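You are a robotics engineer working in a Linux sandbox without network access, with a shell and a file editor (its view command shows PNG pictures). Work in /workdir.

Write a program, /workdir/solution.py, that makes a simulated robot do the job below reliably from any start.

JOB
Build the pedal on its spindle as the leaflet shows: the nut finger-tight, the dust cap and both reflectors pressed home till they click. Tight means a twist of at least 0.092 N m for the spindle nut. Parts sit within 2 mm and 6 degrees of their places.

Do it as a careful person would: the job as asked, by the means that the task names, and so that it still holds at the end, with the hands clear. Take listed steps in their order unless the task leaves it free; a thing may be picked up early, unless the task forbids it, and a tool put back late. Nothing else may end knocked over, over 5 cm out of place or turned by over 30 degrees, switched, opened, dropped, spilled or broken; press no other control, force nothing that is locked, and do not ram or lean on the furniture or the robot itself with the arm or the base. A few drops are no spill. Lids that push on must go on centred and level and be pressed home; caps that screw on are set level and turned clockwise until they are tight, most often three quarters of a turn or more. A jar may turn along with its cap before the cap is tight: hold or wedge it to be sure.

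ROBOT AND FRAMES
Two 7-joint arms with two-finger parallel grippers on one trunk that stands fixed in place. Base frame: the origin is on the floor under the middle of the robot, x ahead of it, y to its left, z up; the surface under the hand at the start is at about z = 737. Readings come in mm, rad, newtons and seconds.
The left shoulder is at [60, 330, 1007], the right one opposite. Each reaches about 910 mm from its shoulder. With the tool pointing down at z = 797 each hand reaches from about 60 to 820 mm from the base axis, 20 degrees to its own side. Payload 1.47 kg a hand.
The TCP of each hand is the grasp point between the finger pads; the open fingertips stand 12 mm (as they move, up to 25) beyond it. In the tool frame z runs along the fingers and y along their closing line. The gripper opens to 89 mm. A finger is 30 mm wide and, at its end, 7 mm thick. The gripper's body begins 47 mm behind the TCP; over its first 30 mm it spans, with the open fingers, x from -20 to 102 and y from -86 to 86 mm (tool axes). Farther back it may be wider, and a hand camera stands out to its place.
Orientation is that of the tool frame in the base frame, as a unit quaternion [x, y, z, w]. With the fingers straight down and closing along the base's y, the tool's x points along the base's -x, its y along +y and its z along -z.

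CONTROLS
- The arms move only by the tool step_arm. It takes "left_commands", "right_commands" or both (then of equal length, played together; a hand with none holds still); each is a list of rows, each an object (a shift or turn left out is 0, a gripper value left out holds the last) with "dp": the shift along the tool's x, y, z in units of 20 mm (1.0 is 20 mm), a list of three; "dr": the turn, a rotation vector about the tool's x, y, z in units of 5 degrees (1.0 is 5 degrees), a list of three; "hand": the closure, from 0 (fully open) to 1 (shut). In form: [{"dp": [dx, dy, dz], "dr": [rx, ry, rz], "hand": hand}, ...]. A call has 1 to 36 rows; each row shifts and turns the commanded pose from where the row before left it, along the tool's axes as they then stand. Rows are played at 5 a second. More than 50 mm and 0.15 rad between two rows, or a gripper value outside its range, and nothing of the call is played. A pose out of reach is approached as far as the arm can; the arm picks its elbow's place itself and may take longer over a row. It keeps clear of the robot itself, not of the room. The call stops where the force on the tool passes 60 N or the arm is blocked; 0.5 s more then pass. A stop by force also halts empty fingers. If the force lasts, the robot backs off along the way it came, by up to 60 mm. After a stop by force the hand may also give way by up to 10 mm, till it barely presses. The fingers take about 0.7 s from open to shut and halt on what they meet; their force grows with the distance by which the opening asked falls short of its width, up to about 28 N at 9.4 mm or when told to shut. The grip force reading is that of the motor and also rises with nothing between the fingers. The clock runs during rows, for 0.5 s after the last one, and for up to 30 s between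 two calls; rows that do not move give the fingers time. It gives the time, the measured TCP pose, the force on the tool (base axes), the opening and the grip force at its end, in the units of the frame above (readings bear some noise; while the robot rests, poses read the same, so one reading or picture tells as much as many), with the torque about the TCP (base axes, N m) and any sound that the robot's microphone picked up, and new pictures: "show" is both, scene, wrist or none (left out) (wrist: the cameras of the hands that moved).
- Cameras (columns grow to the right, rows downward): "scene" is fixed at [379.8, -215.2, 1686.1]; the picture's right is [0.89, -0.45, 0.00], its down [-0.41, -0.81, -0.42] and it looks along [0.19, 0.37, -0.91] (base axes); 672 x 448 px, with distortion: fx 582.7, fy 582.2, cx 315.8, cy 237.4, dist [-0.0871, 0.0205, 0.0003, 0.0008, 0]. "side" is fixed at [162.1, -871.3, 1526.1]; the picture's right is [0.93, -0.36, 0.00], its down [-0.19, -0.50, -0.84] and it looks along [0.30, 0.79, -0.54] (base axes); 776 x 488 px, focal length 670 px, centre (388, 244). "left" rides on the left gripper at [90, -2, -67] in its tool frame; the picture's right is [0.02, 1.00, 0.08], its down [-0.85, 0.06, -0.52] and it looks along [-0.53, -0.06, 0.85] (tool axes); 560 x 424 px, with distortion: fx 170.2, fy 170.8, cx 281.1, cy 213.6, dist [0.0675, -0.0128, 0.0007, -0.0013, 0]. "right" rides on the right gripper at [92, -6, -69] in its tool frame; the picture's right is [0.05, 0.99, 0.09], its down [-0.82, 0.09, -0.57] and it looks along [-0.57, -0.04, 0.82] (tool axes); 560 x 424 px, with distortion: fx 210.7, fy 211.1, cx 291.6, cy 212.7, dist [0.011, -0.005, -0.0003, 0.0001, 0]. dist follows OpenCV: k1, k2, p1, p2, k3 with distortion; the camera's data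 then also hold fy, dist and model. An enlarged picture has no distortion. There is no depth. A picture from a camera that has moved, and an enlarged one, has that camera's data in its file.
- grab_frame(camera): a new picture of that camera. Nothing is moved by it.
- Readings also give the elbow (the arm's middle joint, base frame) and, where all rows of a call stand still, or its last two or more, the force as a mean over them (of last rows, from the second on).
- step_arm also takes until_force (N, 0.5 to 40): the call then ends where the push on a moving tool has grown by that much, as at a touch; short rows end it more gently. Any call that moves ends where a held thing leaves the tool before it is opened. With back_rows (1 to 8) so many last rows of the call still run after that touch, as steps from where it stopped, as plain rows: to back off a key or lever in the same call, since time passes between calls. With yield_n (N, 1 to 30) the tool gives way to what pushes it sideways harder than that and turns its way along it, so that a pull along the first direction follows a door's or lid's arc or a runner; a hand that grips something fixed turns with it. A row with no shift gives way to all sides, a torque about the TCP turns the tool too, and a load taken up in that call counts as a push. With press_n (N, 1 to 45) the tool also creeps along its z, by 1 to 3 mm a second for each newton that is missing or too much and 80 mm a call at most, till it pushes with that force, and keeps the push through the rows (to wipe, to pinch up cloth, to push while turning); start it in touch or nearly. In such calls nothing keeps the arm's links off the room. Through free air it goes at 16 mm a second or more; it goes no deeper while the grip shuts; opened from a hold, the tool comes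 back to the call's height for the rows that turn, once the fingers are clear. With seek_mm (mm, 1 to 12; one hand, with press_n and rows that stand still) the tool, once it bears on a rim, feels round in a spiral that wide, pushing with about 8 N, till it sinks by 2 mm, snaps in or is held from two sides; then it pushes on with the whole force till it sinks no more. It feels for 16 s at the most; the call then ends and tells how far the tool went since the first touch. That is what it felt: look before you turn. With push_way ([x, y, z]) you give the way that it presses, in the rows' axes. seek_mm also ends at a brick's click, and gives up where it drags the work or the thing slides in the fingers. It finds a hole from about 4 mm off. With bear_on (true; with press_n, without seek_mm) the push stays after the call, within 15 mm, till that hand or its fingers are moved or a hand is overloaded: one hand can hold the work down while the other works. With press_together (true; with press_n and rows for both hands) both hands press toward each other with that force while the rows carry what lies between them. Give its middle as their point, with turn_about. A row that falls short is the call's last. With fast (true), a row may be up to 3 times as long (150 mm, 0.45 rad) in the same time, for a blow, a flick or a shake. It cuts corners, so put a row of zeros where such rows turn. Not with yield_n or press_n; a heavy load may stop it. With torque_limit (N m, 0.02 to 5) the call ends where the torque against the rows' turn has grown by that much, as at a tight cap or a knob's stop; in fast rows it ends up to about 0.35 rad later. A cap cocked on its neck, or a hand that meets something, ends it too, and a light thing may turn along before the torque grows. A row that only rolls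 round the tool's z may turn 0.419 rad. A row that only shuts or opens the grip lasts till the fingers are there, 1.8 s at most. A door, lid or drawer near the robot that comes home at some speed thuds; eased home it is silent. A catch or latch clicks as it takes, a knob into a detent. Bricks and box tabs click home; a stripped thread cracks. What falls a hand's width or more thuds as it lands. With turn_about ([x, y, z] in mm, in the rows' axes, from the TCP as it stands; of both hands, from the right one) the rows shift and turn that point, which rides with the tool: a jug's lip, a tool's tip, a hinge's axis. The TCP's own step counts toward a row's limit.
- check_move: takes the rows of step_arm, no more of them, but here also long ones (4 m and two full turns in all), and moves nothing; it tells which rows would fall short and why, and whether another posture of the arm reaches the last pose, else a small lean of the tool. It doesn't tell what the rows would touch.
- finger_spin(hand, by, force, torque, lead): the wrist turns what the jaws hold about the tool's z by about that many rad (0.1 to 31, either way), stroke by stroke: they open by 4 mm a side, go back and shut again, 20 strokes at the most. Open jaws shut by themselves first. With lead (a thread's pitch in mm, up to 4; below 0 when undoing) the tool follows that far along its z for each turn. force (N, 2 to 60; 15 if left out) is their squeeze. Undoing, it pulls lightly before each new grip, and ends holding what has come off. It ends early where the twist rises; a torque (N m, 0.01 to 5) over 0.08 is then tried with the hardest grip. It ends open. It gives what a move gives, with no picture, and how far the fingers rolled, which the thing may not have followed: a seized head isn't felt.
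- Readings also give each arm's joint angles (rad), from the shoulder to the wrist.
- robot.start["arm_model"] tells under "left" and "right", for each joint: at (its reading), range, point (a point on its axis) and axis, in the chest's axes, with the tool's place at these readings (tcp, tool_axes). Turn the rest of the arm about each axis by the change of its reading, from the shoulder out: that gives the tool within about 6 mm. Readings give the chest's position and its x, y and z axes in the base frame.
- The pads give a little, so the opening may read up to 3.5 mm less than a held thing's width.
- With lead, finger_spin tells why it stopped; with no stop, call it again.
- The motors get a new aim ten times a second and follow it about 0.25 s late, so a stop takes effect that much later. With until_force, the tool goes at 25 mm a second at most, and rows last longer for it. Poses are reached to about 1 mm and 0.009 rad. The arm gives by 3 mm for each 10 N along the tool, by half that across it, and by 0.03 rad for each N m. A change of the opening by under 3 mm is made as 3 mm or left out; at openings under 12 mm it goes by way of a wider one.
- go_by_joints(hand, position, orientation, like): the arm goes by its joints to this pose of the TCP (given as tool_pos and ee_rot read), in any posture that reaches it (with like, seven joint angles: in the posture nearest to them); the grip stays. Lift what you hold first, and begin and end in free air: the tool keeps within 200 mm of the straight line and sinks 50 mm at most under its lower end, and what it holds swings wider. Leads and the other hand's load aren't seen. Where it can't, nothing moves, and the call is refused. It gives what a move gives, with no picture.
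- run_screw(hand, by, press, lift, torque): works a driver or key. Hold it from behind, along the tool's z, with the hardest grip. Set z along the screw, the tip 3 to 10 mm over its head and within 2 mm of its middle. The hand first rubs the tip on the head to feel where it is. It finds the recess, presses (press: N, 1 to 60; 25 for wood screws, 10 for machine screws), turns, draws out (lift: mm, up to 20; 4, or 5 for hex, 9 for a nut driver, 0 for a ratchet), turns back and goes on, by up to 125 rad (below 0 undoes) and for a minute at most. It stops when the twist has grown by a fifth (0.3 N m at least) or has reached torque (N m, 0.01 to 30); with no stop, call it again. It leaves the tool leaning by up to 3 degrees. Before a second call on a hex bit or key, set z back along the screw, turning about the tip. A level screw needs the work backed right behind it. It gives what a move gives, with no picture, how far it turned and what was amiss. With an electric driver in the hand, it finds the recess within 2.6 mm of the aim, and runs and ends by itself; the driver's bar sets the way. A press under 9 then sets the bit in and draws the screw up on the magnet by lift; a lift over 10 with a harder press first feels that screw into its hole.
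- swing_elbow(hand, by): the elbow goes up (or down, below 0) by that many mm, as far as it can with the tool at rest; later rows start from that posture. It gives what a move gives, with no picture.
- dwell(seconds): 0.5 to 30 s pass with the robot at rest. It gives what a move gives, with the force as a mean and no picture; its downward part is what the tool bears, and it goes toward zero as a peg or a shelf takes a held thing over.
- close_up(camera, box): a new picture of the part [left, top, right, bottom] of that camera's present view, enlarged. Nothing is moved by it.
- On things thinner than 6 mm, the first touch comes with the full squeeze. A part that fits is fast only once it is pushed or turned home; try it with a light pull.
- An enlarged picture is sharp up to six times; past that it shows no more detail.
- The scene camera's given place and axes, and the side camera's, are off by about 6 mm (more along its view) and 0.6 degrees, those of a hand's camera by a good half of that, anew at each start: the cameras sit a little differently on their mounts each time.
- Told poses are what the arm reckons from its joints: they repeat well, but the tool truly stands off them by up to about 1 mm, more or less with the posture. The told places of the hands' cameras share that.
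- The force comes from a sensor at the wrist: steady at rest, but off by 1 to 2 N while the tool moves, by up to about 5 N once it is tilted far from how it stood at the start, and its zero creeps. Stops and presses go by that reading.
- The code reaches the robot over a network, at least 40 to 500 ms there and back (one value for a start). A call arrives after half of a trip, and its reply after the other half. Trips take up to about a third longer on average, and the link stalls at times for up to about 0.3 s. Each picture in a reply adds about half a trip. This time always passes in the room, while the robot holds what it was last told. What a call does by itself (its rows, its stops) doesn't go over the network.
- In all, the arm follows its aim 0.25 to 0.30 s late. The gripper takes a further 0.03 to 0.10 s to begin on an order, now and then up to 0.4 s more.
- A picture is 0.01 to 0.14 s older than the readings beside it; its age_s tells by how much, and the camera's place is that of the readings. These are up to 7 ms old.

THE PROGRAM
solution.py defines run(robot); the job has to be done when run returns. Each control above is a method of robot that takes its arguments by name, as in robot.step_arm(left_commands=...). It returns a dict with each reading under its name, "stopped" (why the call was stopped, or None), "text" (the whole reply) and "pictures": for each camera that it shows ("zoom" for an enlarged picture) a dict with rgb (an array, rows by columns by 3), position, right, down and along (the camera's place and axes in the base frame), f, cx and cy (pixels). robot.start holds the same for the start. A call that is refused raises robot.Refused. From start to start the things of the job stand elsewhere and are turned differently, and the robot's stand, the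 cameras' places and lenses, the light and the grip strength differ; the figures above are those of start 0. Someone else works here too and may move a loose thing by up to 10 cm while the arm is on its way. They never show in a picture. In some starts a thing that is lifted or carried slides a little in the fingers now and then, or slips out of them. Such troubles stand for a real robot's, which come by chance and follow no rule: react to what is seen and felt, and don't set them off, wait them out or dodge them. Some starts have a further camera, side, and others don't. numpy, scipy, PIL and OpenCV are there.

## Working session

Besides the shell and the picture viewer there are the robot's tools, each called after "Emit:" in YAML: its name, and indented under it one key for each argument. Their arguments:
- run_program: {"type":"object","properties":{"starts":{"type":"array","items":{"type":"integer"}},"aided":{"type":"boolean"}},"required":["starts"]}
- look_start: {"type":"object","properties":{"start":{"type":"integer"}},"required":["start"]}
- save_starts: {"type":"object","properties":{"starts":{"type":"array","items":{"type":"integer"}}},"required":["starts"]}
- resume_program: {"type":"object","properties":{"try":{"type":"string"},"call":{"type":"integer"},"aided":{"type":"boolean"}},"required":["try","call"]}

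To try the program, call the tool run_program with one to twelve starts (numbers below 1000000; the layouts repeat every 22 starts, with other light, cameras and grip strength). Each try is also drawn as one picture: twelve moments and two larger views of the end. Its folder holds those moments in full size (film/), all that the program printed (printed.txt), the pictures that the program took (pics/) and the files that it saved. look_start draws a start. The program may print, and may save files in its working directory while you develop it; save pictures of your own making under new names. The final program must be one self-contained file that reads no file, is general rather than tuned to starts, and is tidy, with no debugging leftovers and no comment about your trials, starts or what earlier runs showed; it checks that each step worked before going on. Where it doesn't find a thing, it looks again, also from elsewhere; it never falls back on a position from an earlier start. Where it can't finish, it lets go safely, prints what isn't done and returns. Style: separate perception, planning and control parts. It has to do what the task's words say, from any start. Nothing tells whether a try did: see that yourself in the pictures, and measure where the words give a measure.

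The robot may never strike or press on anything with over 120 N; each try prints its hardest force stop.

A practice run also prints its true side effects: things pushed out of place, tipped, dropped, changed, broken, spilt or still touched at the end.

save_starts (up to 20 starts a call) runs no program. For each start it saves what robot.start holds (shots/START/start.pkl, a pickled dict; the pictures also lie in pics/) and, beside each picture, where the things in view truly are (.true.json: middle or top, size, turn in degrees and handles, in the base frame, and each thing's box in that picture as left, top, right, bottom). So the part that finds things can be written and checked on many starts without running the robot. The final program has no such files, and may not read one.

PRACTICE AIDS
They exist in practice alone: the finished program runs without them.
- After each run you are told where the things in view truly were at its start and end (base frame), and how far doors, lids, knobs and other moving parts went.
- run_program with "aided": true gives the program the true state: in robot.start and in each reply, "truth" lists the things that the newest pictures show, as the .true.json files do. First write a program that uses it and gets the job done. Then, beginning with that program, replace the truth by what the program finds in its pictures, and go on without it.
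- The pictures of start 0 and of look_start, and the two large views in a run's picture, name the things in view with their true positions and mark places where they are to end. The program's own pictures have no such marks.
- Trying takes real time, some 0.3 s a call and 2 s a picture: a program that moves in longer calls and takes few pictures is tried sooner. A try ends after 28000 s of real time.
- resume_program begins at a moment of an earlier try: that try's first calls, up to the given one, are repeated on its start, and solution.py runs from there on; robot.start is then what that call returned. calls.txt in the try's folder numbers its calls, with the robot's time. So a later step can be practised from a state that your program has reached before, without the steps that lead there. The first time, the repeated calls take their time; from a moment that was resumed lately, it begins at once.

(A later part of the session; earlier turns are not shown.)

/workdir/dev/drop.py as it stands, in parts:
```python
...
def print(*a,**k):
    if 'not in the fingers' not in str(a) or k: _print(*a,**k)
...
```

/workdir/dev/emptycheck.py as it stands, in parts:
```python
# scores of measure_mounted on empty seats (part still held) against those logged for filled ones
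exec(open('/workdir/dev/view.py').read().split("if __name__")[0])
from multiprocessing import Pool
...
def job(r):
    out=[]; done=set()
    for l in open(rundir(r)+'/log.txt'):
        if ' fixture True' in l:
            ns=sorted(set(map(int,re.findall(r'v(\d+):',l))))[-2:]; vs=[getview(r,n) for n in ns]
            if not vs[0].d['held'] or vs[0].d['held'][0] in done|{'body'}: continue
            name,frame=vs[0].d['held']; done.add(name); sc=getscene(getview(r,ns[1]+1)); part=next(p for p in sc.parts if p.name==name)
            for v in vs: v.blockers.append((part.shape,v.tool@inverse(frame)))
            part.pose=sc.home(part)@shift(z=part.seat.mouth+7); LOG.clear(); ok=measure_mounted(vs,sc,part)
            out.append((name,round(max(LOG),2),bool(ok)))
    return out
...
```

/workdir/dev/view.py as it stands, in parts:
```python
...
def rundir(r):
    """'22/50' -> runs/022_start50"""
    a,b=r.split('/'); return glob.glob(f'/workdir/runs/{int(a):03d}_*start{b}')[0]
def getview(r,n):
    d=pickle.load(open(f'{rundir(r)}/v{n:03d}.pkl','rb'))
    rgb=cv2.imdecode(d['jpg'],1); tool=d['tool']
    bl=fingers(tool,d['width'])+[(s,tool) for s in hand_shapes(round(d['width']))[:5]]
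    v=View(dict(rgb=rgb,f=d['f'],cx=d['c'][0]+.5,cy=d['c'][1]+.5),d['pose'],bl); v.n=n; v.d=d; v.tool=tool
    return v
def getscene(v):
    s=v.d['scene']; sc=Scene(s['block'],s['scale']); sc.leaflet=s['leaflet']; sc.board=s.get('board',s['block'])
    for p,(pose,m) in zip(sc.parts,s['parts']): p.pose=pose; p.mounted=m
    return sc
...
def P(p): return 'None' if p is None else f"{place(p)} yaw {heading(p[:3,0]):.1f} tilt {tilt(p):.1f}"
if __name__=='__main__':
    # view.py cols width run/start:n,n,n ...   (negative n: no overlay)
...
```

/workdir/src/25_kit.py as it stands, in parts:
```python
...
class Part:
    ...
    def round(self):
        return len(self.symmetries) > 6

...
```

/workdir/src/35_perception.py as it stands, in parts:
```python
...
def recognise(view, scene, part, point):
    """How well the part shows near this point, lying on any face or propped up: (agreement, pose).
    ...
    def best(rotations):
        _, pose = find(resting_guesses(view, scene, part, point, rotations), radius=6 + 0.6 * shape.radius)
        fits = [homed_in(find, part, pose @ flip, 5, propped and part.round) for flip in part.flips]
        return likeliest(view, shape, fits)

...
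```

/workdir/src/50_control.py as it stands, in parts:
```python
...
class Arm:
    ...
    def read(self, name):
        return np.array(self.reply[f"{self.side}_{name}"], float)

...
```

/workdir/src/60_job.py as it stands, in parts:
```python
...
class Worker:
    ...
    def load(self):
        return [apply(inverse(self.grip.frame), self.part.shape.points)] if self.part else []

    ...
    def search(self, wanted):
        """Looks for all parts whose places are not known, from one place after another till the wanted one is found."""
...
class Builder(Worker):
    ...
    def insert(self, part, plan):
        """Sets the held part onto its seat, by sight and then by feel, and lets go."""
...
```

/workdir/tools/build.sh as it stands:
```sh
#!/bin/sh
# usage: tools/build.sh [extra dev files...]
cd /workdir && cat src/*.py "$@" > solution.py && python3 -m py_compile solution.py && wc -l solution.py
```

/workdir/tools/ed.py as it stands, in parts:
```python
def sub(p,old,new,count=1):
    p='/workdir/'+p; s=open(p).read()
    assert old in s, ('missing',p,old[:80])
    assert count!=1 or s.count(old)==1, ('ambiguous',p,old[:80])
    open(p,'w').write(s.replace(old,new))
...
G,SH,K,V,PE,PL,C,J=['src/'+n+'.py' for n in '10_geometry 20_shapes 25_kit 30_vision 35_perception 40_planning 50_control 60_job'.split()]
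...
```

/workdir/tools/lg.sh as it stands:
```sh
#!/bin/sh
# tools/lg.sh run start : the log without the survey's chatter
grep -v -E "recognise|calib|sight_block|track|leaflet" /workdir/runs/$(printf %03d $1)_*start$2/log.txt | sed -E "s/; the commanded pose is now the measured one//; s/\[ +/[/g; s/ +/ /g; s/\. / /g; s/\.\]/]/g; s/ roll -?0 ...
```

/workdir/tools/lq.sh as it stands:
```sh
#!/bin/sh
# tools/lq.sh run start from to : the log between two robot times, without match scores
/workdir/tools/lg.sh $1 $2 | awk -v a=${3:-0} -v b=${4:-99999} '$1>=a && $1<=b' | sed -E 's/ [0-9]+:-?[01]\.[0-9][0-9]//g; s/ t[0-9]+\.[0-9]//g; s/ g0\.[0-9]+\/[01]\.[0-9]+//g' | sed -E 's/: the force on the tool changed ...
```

View /tmp/a.png

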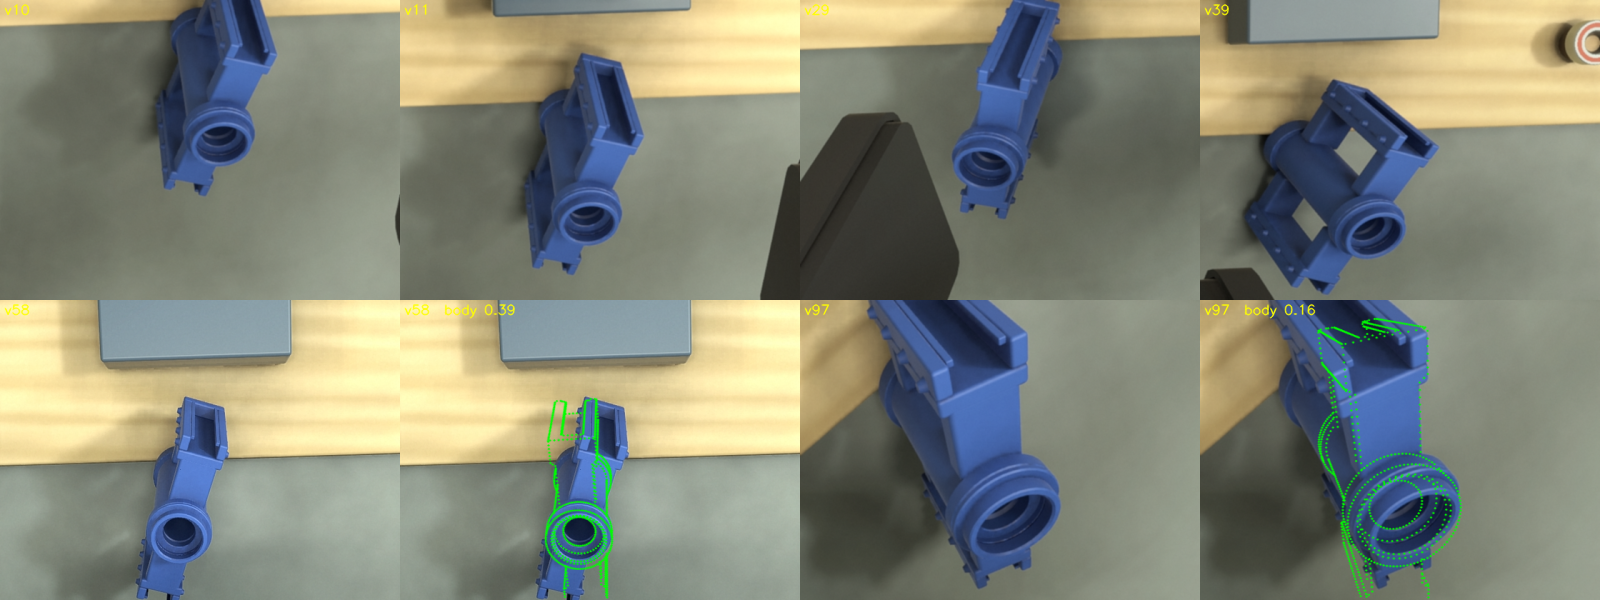

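```bash
cd /workdir && cat src/30_vision.py
```

```text
# ---------------------------------------------------------------------------------------------
# Perception: matching shapes to pictures
# ---------------------------------------------------------------------------------------------

class View:
    """A picture without distortion, the pose of its camera, and the (shape, pose) of each finger in it."""

    def __init__(self, picture, pose, blockers=()):
        self.rgb = picture["rgb"].astype(np.float32)
        self.size = np.array(self.rgb.shape[1::-1])
        self.focal, self.centre = picture["f"], np.array([picture["cx"], picture["cy"]]) - 0.5
        self.pose, self.blockers = pose, list(blockers)
        self.fields = {}

    @property
    def eye(self):
        return place(self.pose)

    def grain(self, points):
        """The size of a pixel at these points."""
        return np.maximum((points - self.eye) @ self.pose[:3, 2], 1.0) / self.focal

    def project(self, points):
        return ((points - self.eye) @ self.pose[:3, :2]) / self.grain(points)[..., None] + self.centre

    def cast(self, pixels, point, normal=UP):
        """Where the rays through these pixels meet a plane."""
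        rays = (pixels - self.centre) / self.focal @ self.pose[:3, :2].T + self.pose[:3, 2]
        return self.eye + rays * ((point - self.eye) @ normal / (rays @ normal))[..., None]

    def shows(self, points):
        pixels = self.project(points)
        return ((pixels > 3) & (pixels < self.size - 4)).all(-1)

    def edge_field(self, shrink):
        """Edges of the shrunk picture as complex numbers: twice their direction, and a strength up to 1."""
        if shrink not in self.fields:
            small = cv2.resize(self.rgb, None, fx=1 / shrink, fy=1 / shrink, interpolation=cv2.INTER_AREA)
            small = 22 * np.sqrt(cv2.GaussianBlur(small, (0, 0), 0.5 + 0.5 / shrink) + 10)
            slope = (cv2.Scharr(small, -1, 1, 0) + 1j * cv2.Scharr(small, -1, 0, 1)) / 32
            field = (slope ** 2).sum(-1)
            self.fields[shrink] = (field / (abs(field) + 25)).astype(np.complex64)
        return self.fields[shrink]


def sample(image, pixels):
    pixels = np.asarray(pixels, np.float32)
    return cv2.remap(image, pixels[..., 0], pixels[..., 1], cv2.INTER_LINEAR, borderMode=cv2.BORDER_REPLICATE)


def unblocked(view, points, blockers=()):
    """Which points are in the picture and not behind one of the blockers, each a (shape, pose)."""
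    seen = view.shows(points)
    for shape, pose in [*view.blockers, *blockers]:
        back = inverse(pose)
        seen[seen] = ~shape.hides(apply(back, points[seen]), apply(back, view.eye))
    return seen


class Trace:
    """The edges that a shape in a given pose should show in one view."""

    def __init__(self, view, shape, pose, blockers=()):
        points, tangents, contour = shape.outline(apply(inverse(pose), view.eye))
        points = apply(pose, points)
        seen = unblocked(view, points, blockers)
        self.view, self.points, self.tangents = view, points[seen], tangents[seen] @ pose[:3, :3].T
        foreshortening = length(np.cross(unit(self.tangents), unit(self.points - view.eye)))
        self.weights = np.where(contour[seen], 1.0, 0.5) * foreshortening

    def drawn(self, motion=np.eye(4)):
        """The moved points, their pixels and the edges' normals in the picture."""
        points = apply(motion, self.points)
        pixels = self.view.project(points)
        along = self.view.project(apply(motion, self.points + 0.1 * self.tangents)) - pixels
        return points, pixels, unit(along[:, ::-1] * [1, -1])

    def best_shift(self, shrink, reach):
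        """How well the edges agree with the picture (up to 1) at the best shift within reach, in pixels."""
        if len(self.points) < 8:
            return 0.0, np.zeros(2)
        some = np.linspace(0, len(self.points) - 1, min(len(self.points), 200)).astype(int)
        _, pixels, normals = self.drawn()
        cols, rows = ((pixels[some] + 0.5) / shrink).astype(int).T
        steps = int(np.ceil(reach / shrink))
        field = np.pad(self.view.edge_field(shrink), (steps, steps + 1))
        windows = np.lib.stride_tricks.sliding_window_view(field, (2 * steps + 1,) * 2)[rows, cols]
        expected = self.weights[some] * (normals[some] @ [1, -1j]) ** 2 / self.weights[some].sum()
        scores = np.einsum("i,ijk->jk", expected.astype(np.complex64), windows).real
        row, col = np.unravel_index(scores.argmax(), scores.shape)
        return float(scores[row, col]), (np.array([col, row]) - steps) * shrink

    def gaps(self, motion, reach):
        """For each moved point: itself, the way across its edge, the mm to the picture's edge, and a weight."""
        points, pixels, normals = self.drawn(motion)
        grain = self.view.grain(points)
        step, ticks = max(reach / np.median(grain) / 8, 0.35), np.arange(-9, 10)
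        image = cv2.GaussianBlur(self.view.rgb, (0, 0), max(0.6, 0.7 * step))
        line = pixels[:, None] + step * ticks[:, None] * normals[:, None]
        colours = sum(sample(image, line + side * normals[:, None, ::-1] * [1, -1]) for side in (-2, 0, 2)) / 3
        slope = length(colours[:, 2:] - colours[:, :-2]) / (2 * step)
        before, here, after = slope[:, :-2], slope[:, 1:-1], slope[:, 2:]
        peaks = here * ((here >= after) & (here > before))
        best = np.arange(len(points)), np.argmax(np.sqrt(peaks) * np.exp(-0.5 * (ticks[2:-2] / 6) ** 2), 1)
        between = 0.5 * (before - after)[best] / np.minimum((before - 2 * here + after)[best], -1e-6)
        gaps = (ticks[2:-2][best[1]] + np.clip(between, -0.5, 0.5)) * step * grain
        strength = (peaks[best] * max(1.0, step)) ** 2
        weights = self.weights * strength / (strength + 9) / (1 + (gaps / (2.8 * step * grain)) ** 2) ** 2
        across = normals @ self.view.pose[:3, :2].T
        across -= np.outer(dot(normals, pixels - self.view.centre) / self.view.focal, self.view.pose[:3, 2])
        return points, across, gaps, weights / (0.025 + 1.6 * grain ** 2)


def fit(traces, pivot, spread, reach):
    """The motion that lays the traces on the pictures' edges, found within about reach mm.

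    The spread tells how far it may go: shifts along and turns about the pivot's axes, and growth.
    """
    spread, values = np.append(spread, [1e-6] * (7 - len(spread))), np.zeros(7)
    traces = [trace for trace in traces if len(trace.points) >= 8]
    motion, back = np.eye(4), inverse(pivot)
    for now in np.geomspace(reach, 0.25, 7) if traces else ():
        points, across, gaps, weights = map(np.concatenate, zip(*[trace.gaps(motion, now) for trace in traces]))
        points, across = apply(back, points) - values[:3], across @ pivot[:3, :3]
        slopes = np.column_stack([across, np.radians(np.cross(points, across)), dot(points, across)]) * spread
        normal = slopes.T @ (slopes * weights[:, None]) + np.eye(7)
        values += spread * np.linalg.solve(normal, slopes.T @ (weights * gaps) - values / spread)
        motion = pivot @ nudge(values) @ grown(1 + values[6]) @ back
    return motion


def agreement(view, shape, pose, blockers=()):
    """How well the picture shows the shape in just this pose, from about 0 to 1."""
    shrink = max(1, round(0.3 / view.grain(apply(pose, shape.middle))))
    return Trace(view, shape, pose, blockers).best_shift(shrink, 0)[0]


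def refine(views, shape, pose, spread, reach, blockers=(), axes=np.eye(4)):
    """The pose that fits these views best, starting from one that is nearly right."""
    for now in (reach, min(reach, 0.6)):
        pivot = placed(axes, apply(pose, shape.middle))
        pose = fit([Trace(view, shape, pose, blockers) for view in views], pivot, spread, now) @ pose
    return pose


def match(view, shape, guesses, radius, spread, blockers=(), axes=np.eye(4), level=True):
    """Slides each guess up to radius mm, level or across the view, and refines the best: (agreement, pose)."""
    found = []
    for guess in guesses:
        middle = apply(guess, shape.middle)
        grain = view.grain(middle)
        shrink = max(1, round(np.clip(shape.radius / 32, 0.45, 5) / grain))
        score, offset = Trace(view, shape, guess, blockers).best_shift(shrink, radius / grain)
        target = view.cast(view.project(middle) + offset, middle, UP if level else unit(middle - view.eye))
        found.append((score, shift(*target - middle) @ guess, 2.2 * shrink * grain))
    poses = [refine([view], shape, pose, spread, reach, blockers, axes)
             for _, pose, reach in sorted(found, key=lambda entry: -entry[0])[:3]]
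    return best_of((agreement(view, shape, pose, blockers), pose) for pose in poses)


def camera_error(sightings):
    """The motion that takes a hand camera from its told pose to its true one, in the tool frame.

    Each sighting is a view in the tool frame and the pose of a finger that it shows.
    """
    rows, wanted = [], []
    for view, pose in sightings:
        trace = Trace(view, finger_shape(), pose)
        middle = trace.points.mean(0)
        grain = view.grain(middle)
        _, offset = trace.best_shift(max(1, round(0.8 / grain)), 11 / grain)
        seen = view.cast(view.project(middle) + offset, middle, unit(middle - view.eye))
        rows.append(np.eye(3) - np.outer(*[unit(seen - view.eye)] * 2))
        wanted.append(rows[-1] @ (seen - middle))
    motion = shift(*np.linalg.lstsq(np.vstack(rows), np.concatenate(wanted), rcond=None)[0])
    for reach in (2.0, 0.6):
        traces = [Trace(view, finger_shape(), motion @ pose) for view, pose in sightings]
        motion = fit(traces, traces[0].view.pose, [4, 4, 4, 0.2, 0.2, 0.2], reach) @ motion
    return min(agreement(view, finger_shape(), motion @ pose) for view, pose in sightings), inverse(motion)
```

```bash
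cd /workdir && cat > /tmp/t.py <<'E'
import sys,re
src=open('/workdir/dev/view.py').read().split("if __name__")[0]
exec(src)
log=open(rundir('53/186')+'/log.txt').read().split('\n')
cases=[]
for l in log:
    m=re.search(r'recognise body \[([^\]]*)\].* v(\d+):',l)
    if m and int(m[2])<80: cases.append((int(m[2]),np.array(m[1].split(),float)))
import inspect
code=open('/workdir/src/35_perception.py').read()
exec(code.replace("5, propped and part.round)","5, propped and (part.round or part is scene.body))"))
for n,pt in cases:
    v=getview('53/186',n); sc=getscene(v); t=time.process_time()
    s,p=recognise(v,sc,sc.body,pt)
    print(n,pt,round(s,2),P(p),round(time.process_time()-t,1))
E
python3 /tmp/t.py
```

```text
10 [433.6   81.82 753.94] 0.43 [487.37  85.89 743.71] yaw 156.3 tilt 17.8 5.7
11 [476.8   63.42 753.94] 0.76 [497.12  79.45 747.28] yaw -20.3 tilt 24.6 6.7
12 [508.8   62.62 753.94] 0.13 [494.08  79.14 819.46] yaw 4.0 tilt 180.0 4.0
29 [446.4   97.82 753.94] 0.65 [496.15  79.49 747.28] yaw -20.3 tilt 24.6 4.4
30 [483.2   88.22 753.94] 0.66 [496.27  79.44 747.31] yaw -20.3 tilt 24.7 6.1
31 [513.6   77.82 753.94] 0.62 [496.22  79.48 747.28] yaw -20.3 tilt 24.6 4.7
32 [640.4  113.82 753.94] 0.18 [630.21 139.09 750.68] yaw -5.4 tilt 0.0 3.6
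38 [449.6   36.22 753.94] 0.75 [497.33  80.55 747.26] yaw -20.5 tilt 24.6 5.6
39 [492.    24.22 753.94] 0.77 [497.31  80.54 747.26] yaw -20.5 tilt 24.6 5.8
40 [515.2   51.42 753.94] 0.11 [522.76 111.34 750.68] yaw 90.3 tilt 0.0 4.6
41 [496.8   82.62 753.94] 0.77 [497.33  80.59 747.28] yaw -20.5 tilt 24.7 5.7
47 [432.   122.22 753.94] 0.2 [465.69  80.07 738.94] yaw 131.1 tilt 0.0 4.8
48 [642.8  119.82 753.94] 0.17 [618.19  91.55 777.09] yaw 69.4 tilt 0.0 4.0
49 [510.4   88.62 753.94] 0.75 [495.17  79.42 747.23] yaw -20.3 tilt 24.6 4.7
50 [567.2  124.62 753.94] 0.14 [549.01 143.57 831.2 ] yaw 75.3 tilt 180.0 3.5
56 [460.8   83.42 753.94] 0.8 [495.34  79.38 747.23] yaw -20.4 tilt 24.6 5.4
57 [430.4   93.82 753.94] 0.52 [465.02  80.74 738.94] yaw 160.8 tilt 0.0 5.2
58 [504.8   69.02 753.94] 0.59 [464.17  79.77 738.94] yaw 161.5 tilt 0.0 5.4
64 [419.    84.42 753.94] 0.11 [469.28  83.65 738.94] yaw 20.7 tilt 0.0 4.0
65 [635.8   19.62 753.94] 0.31 [581.76  82.24 793.09] yaw 89.5 tilt 90.0 4.5
66 [562.2   91.62 753.94] 0.2 [609.76 130.74 792.72] yaw -0.7 tilt 90.0 3.9
67 [449.4   95.62 753.94] 0.14 [466.23  80.77 738.94] yaw 24.8 tilt 0.0 4.1
73 [419.    99.62 753.94] 0.2 [464.72  78.43 738.94] yaw 154.6 tilt 0.0 4.0
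74 [500.6   75.62 753.94] 0.18 [490.96  61.95 766.31] yaw 149.5 tilt 90.0 3.8
75 [634.2  115.62 753.94] 0.23 [645.63 131.64 750.68] yaw 90.1 tilt 0.0 5.3
76 [449.4   89.22 753.94] 0.66 [496.04  79.28 747.25] yaw -20.3 tilt 24.6 5.3
```

```bash
cd /workdir && python3 - <<'E'
import sys; sys.path.insert(0,'/workdir/tools')
from ed import *
sub(PE,"5, propped and part.round)","5, propped and (part.round or part.sided))")
E
grep -n "part.round or part.sided" src/35_perception.py | awk '{print length($0), $0}'; cat dev/reccheck.py; cat > /tmp/t.py <<'E'
import sys,re
src=open('/workdir/dev/view.py').read().split("if __name__")[0]
exec(src)
log=open(rundir('53/186')+'/log.txt').read().split('\n')
for l in log:
    m=re.search(r'loose body False \[([^\]]*)\].* v(\d+):\S+ v(\d+):',l)
    if m:
      for n in (int(m[2]),int(m[3])):
        pt=np.array(m[1].split(),float)
        v=getview('53/186',n); sc=getscene(v); t=time.process_time()
        s,p=recognise(v,sc,sc.body,pt)
        print(n,pt,round(s,2),P(p),round(time.process_time()-t,1))
E
python3 /tmp/t.py
```

```text
120 282:        fits = [homed_in(find, part, pose @ flip, 5, propped and (part.round or part.sided)) for flip in part.flips]
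"""dev/reccheck.py RUN/START...: replays every recognise call, with the visible share and whether it was right"""
exec(open('/workdir/dev/view.py').read().split("if __name__")[0])
import re
from multiprocessing import Pool
def one(r):
    L=open(rundir(r)+'/log.txt').read().split('\n'); out=[]
    for i,l in enumerate(L):
        m=re.search(r'recognise ([a-z ]+) \[(.*?)\] -> (\S+) \[(.*?)\].*? v(\d+):',l)
        if not m: continue
        name=m.group(1); v=getview(r,int(m.group(5))); sc=getscene(v); part=next(p for p in sc.parts if p.name==name)
        pt=np.array(m.group(2).split(),float); s,pose=recognise(v,sc,part,pt); mid=apply(pose,part.shape.middle)
        key='reflector' if 'refl' in name else name
        good=[np.array(x.split(),float) for x in re.findall(r'loose [a-z ]*'+key+r' True \[(.*?)\]','\n'.join(L))]
        d=min([length((g-mid)[:2]) for g in good]+[999])
        share=Trace(v,part.shape,pose,sc.things(part.shape)[1:]).weights.sum()/max(Trace(v,part.shape,pose).weights.sum(),1e-6)
        out.append((name,r,v.n,float(m.group(3)),round(s,2),round(share,2),round(d),round(tilt(pose))))
    return out
if __name__=='__main__':
    R=sum(Pool(os.cpu_count()).map(one,sys.argv[1:]),[]); pickle.dump(R,open('/tmp/rec.pkl','wb'))
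97 [463.87  79.11 777.85] 0.3 [465.92  77.71 737.59] yaw 154.9 tilt 0.0 3.8
98 [463.87  79.11 777.85] 0.25 [467.8   80.66 737.59] yaw 169.6 tilt 0.0 4.0
160 [463.98  79.42 777.85] 0.23 [464.91  80.58 737.59] yaw 163.2 tilt 0.0 3.6
161 [463.98  79.42 777.85] 0.28 [467.85  75.83 737.59] yaw 24.5 tilt 0.0 4.9
223 [463.86  79.03 777.85] 0.7 [494.84  78.63 745.33] yaw -21.1 tilt 23.9 4.2
224 [463.86  79.03 777.85] 0.27 [465.46  77.43 737.59] yaw 14.9 tilt 0.0 3.6
286 [463.79  79.01 777.85] 0.66 [496.35  78.08 745.45] yaw -21.0 tilt 24.1 5.8
287 [463.79  79.01 777.85] 0.24 [468.58  79.14 818.12] yaw 167.4 tilt 180.0 5.4
349 [464.81  78.96 777.85] 0.77 [495.27  77.49 745.36] yaw -21.0 tilt 23.9 5.5
350 [464.81  78.96 777.85] 0.4 [471.69  82.9  818.12] yaw 53.9 tilt 180.0 4.9
412 [464.25  79.09 777.85] 0.76 [496.49  80.11 745.42] yaw -20.9 tilt 24.0 4.2
413 [464.25  79.09 777.85] 0.76 [497.73  79.4  745.52] yaw -21.2 tilt 24.1 4.3
476 [465.17  79.12 777.85] 0.73 [495.04  79.41 745.29] yaw -21.0 tilt 23.9 4.9
477 [465.17  79.12 777.85] 0.72 [494.37  78.76 745.25] yaw -21.1 tilt 23.8 5.3
```

```bash
cd /workdir && nproc; time python3 dev/reccheck.py 53/193 53/200 53/201 53/202 53/203 53/204 53/205 53/206 53/207 53/208 53/209 47/187 47/188 47/189 47/191 47/192 47/194 47/198 47/199 && python3 - <<'E'
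import pickle
R=pickle.load(open('/tmp/rec.pkl','rb'))
for r in R:
    if r[0]=='body' or (r[4]>0.5 and r[6]>10): print(r)
E
```

```text
2
('body', '53/193', 10, 0.74, np.float64(0.74), np.float64(1.0), 2, 0)
('body', '53/200', 10, 0.77, np.float64(0.77), np.float64(1.0), 1, 0)
('body', '53/201', 10, 0.73, np.float64(0.73), np.float64(1.0), 2, 0)
('body', '53/202', 10, 0.81, 0.81, np.float64(1.0), 0, 0)
('body', '53/202', 52, 0.38, np.float64(0.46), np.float64(0.85), 9, 180)
('body', '53/202', 53, 0.43, np.float64(0.43), np.float64(0.87), 6, 180)
('body', '53/202', 54, 0.14, np.float64(0.14), np.float64(0.96), 12, 90)
('body', '53/202', 60, 0.39, np.float64(0.39), np.float64(0.84), 20, 180)
('body', '53/202', 61, 0.53, np.float64(0.75), np.float64(0.85), 17, 0)
('body', '53/202', 62, 0.74, np.float64(0.74), np.float64(0.86), 17, 0)
('body', '53/203', 10, 0.79, np.float64(0.79), np.float64(1.0), 3, 0)
('body', '53/204', 10, 0.77, np.float64(0.77), np.float64(1.0), 1, 0)
('body', '53/205', 10, 0.78, np.float64(0.78), np.float64(1.0), 2, 0)
('nut', '53/205', 19, 0.78, 0.79, np.float64(1.0), 83, 0)
('body', '53/205', 47, 0.8, np.float64(0.8), np.float64(1.0), 1, 0)
('body', '53/206', 10, 0.79, 0.79, np.float64(1.0), 2, 0)
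('body', '53/207', 10, 0.77, np.float64(0.77), np.float64(1.0), 1, 0)
('body', '53/208', 11, 0.8, 0.8, np.float64(1.0), 2, 90)
('nut', '53/208', 19, 0.72, np.float64(0.72), np.float64(1.0), 96, 0)
('body', '53/209', 10, 0.77, np.float64(0.75), np.float64(1.0), 2, 0)
('body', '47/187', 10, 0.72, np.float64(0.72), np.float64(1.0), 3, 0)
('body', '47/188', 10, 0.81, np.float64(0.81), np.float64(1.0), 1, 0)
('body', '47/189', 11, 0.78, np.float64(0.78), np.float64(1.0), 1, 90)
('body', '47/191', 10, 0.78, 0.78, np.float64(1.0), 1, 0)
('nut', '47/191', 18, 0.5, np.float64(0.51), np.float64(1.0), 195, 90)
('body', '47/192', 10, 0.8, np.float64(0.81), np.float64(1.0), 1, 0)
('body', '47/194', 10, 0.82, 0.82, np.float64(1.0), 1, 0)
('body', '47/198', 11, 0.82, 0.82, np.float64(1.0), 2, 90)
('body', '47/199', 10, 0.78, np.float64(0.79), np.float64(1.0), 1, 0)
real	2m3.973s
user	3m56.031s
sys	0m0.361s
```

```bash
cd /workdir && W=220 tools/lq.sh 53 208 | grep -v "recognise\|not reached" | grep "fixture\|SETBACK\|reply" | awk '{print $1,$2,$3,$4,$5,$6,$7,$8}' | head -40; echo; grep ELBOW runs/053_start193/log.txt | cut -c1-200 | head -20
```

```text
97 fixture True [601.8 66.09 748.75] yaw -0.7
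128 fixture True [601.86 66.04 749.19] yaw -0.7
254 fixture True [605.95 64.13 749.17] yaw -0.7
287 fixture True [605.89 63.98 748.87] yaw -0.7
318 fixture True [606.1 64.12 749.1 ] yaw
433 fixture True [607.1 63.28 748.86] yaw -0.7
508 fixture True [606.86 64.37 749.88] yaw -0.8
557 fixture True [606.34 64.48 749.28] yaw -0.7
575 fixture True [606.87 64.71 750.46] yaw -0.7
601 fixture True [606.72 64.71 750.18] yaw -0.8
647 fixture True [607.03 63.24 749.97] yaw -0.7
680 fixture True [607.81 63.3 750.32] yaw -0.7
763 reply left ['stopped in row 20 (left
774 fixture True [608.34 62 750.36] yaw -0.8
830 reply left ['stopped in row 20 (left
840 fixture True [612.78 61.05 749.38] yaw -0.6
912 fixture True [612.29 60.43 750.01] yaw -0.8
928 fixture True [611.99 60.66 750.07] yaw -0.7
948 fixture True [612.05 60.75 749.79] yaw -0.7
971 SETBACK it could not be taken from
1015 fixture True [611.46 62.13 750.1 ] yaw
1047 fixture True [611.4 61.95 750.23] yaw -0.7
1120 reply right ['fingers rolled: 19.024', 'strokes: 7']
1185 reply right ['fingers rolled: 14.382', 'strokes: 7',
1207 fixture True [611.42 61.72 750.28] yaw -0.9
1255 fixture True [612.11 60.57 749.37] yaw -0.8
1282 fixture True [612.41 60.2 749.4 ] yaw
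1311 fixture True [612.68 60.2 749.67] yaw -0.8
1356 fixture True [612.26 61.55 749.81] yaw -0.8
1393 fixture True [611.95 61.44 750.26] yaw -0.8
1418 fixture True [612.08 61.45 750.17] yaw -0.8
1449 fixture True [612.28 61.69 750.34] yaw -0.8
1483 fixture True [611.81 61.87 750.47] yaw -0.9
1507 fixture True [611.95 62.02 750.5 ] yaw

[3/1/3] ELBOW [112.1, 502.9, 1244.0] [  92.  -41.  -63.  120.  -36.   83. -140.] [ 451. -666. 1066.] face -0 lean -0 roll 0 right_commands
```

```bash
cd /workdir && W=200 tools/lq.sh 53 202 | grep -v "not reached" | awk '/transfer body/{f=1} f' | head -48
```

```text
474 transfer body left cost 3.6 w 31 pick [777 155 825] face 173 lean 15 end [609 -33 876] face 147 lean 15 h 0.0 foot [-11.33 -0 91.79]
508 loose body True [789.08 153.24 772.4 ] [789.08 153.24 732.97] yaw 83.4 table 733.0 
508 transfer body left cost 3.6 w 31 pick [776 155 824] face 173 lean 15 end [609 -33 875] face 147 lean 15 h 0.0 foot [-11.29 -0 91.63]
536 work_free True -2.2:-5 -6.1:-5 -7.9:-5 -10.8:-5 w 30.7
536 transfer body left cost 0.7 w 31 end [609 -33 875] face 147 lean 15 h 0.0 foot [-11.29 -0 91.63]
546 fixture True [620.06 -40.15 745.18] yaw -2.7
546 held d(tool) [-0.41 0.07 1.98] rot [-0.09 -0.29 0.05]
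552 held d(tool) [0.04 0.01 -0.01] rot [-0 0.02 0.02]
561 press [9 5 1.8] 9.2 9.3:0 w 30.7
569 press [82.9 8 4 ] 20.0 16.3:0 20.0:2['stopped in row 1 (left hand): the held thing left the tool'] 20.1:2 w 0.0
569 SETBACK the body is not in the fingers
569 touch body left cost 1.6 w 0 end [627 -44 894] face 147 lean 10 foot [-26.86 0 106.48]
578 fixture False [620.06 -40.15 745.18] yaw -2.7
590 SETBACK the spindle did not show where it was
606 UNWIND right [-1 -8 25 108 -1 70 25]
646 transfer body right cost 3.2 w 31 pick [623 -55 859] face -107 lean -0 end [620 -41 872] face -149 lean -0 h 0.0 foot [0 0 87.74]
688 loose body True [618.18 -38.12 832.78] [618.18 -38.12 793.35] yaw 54.3 table 733.7 
688 transfer body right cost 1.0 w 31 pick [618 -38 881] face -145 lean -0 end [620 -41 872] face -157 lean -0 h 0.0 foot [0 -0 87.74]
708 loose body True [617.86 -38.26 832.67] [617.86 -38.26 793.24] yaw 54.3 table 733.7 
708 transfer body right cost 1.0 w 31 pick [618 -38 881] face -145 lean -0 end [620 -41 872] face -157 lean -0 h 0.0 foot [0 -0 87.74]
730 work_free True -3.7:-2 -6.6:-2 -8.7:-2 w 30.4
730 transfer body right cost 0.4 w 31 end [620 -41 872] face -172 lean -0 h 0.0 foot [0 -0 87.74]
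738 fixture True [619.27 -40.59 745.42] yaw -2.7
738 held d(tool) [-0.5 0.73 -0.04] rot [-0.58 -1.12 -0.02]
743 held d(tool) [0.01 -0.03 0.01] rot [0 0.01 0.01]
752 press [9 5 1.8] 8.9 5.2:0 8.7:0 w 30.4
780 press [83.3 8 4 ] 81.3 31.3:0 63.9:0 81.2:4 81.3:9 81.5:1 w 30.4
784 touch body right cost 0.8 w 0 end [619 -41 892] face -153 lean -0 foot [0 0 107.76]
791 fixture True [620 -40.33 745.77] yaw -2.7 body [0.72 0.74 0.53] yaw 29.9
791 touch body right cost 1.0 w 31 end [621 -40 873] face -142 lean -0 foot [0 -0 87.74]
807 fixture True [619.66 -40.19 746.06] yaw -2.7 body [0.74 0.72 -0.01] yaw 30.0
834 fixture True [619.99 -40.35 746.42] yaw -3.1 body [0.74 0.87 -0.01] yaw 90.4
834 transfer green bearing right cost 1.0 w 21 pick [553 -173 774] face 155 lean 5 end [612 -44 890] face -153 lean 5 h 12.8 foot [6.71 -0 20.74]
853 loose green bearing True [559.84 -177.07 756.29] [559.84 -177.07 752.93] yaw 5.4 table 733.8 
853 transfer green bearing right cost 1.0 w 21 pick [552 -174 773] face 155 lean 5 end [612 -44 889] face -153 lean 5 h 12.8 foot [6.71 -0 20.74]
884 work_free True 0.2:-8 0.0:-5 -0.8:-4 -1.3:-1 -2.0:-6 -2.1:-4 -1.4:-4 -2.2:-3 -1.9:-7 -2.4:-1 -2.2:-7 -2.2:-4 -1.6:-4 -2.6:-3 -8.1:0 w 21.1
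884 transfer green bearing right cost 0.0 w 21 end [612 -44 889] face -153 lean 5 h 12.8 foot [6.71 -0 20.74]
893 fixture True [619.25 -39.99 746.21] yaw -2.9 body [0.91 0.86 -0.01] yaw 89.9
893 held d(tool) [0.01 0.02 0.31] rot [-1.89 5.24 6.56]
900 held d(tool) [0.06 0.05 -0.06] rot [-0.3 0.01 0.1 ]
906 press [7.3 2 1.8] 2.6 2.6:3 2.6:1 w 21.1
915 press [7.3 5 1.8] 4.1 2.4:0 4.0:-1 4.0:2 4.1:5 4.1:7 4.1:0 w 21.1
919 press [3.4 8 4 ] 0.4 0.0:4 0.4:8(-4,-2) 0.4:0 w 21.1
923 touch green bearing right cost 0.8 w 0 end [619 -40 892] face -153 lean -0 foot [0 0 35.48]
930 fixture True [619.81 -39.62 746.17] yaw -2.9 body [0.63 0.53 -0.01] yaw 89.9
930 mounted green bearing True [-0.06 -0.13 14.18] yaw -0.7 tilt 0.2 high 39 
930 touch green bearing right cost 0.8 w 0 end [620 -40 892] face -153 lean -0 foot [0 0 35.48]
949 press [24.2 14 3.5] 4.5 3.3:4 3.4:9(-4,-2) 4.1:12 4.5:14 4.2:0 w 9.9
```

```bash
cd /workdir && tools/build.sh dev/log.py && rm -rf src_054.bak && cp -r src src_054.bak
```

```text
2404 solution.py
```

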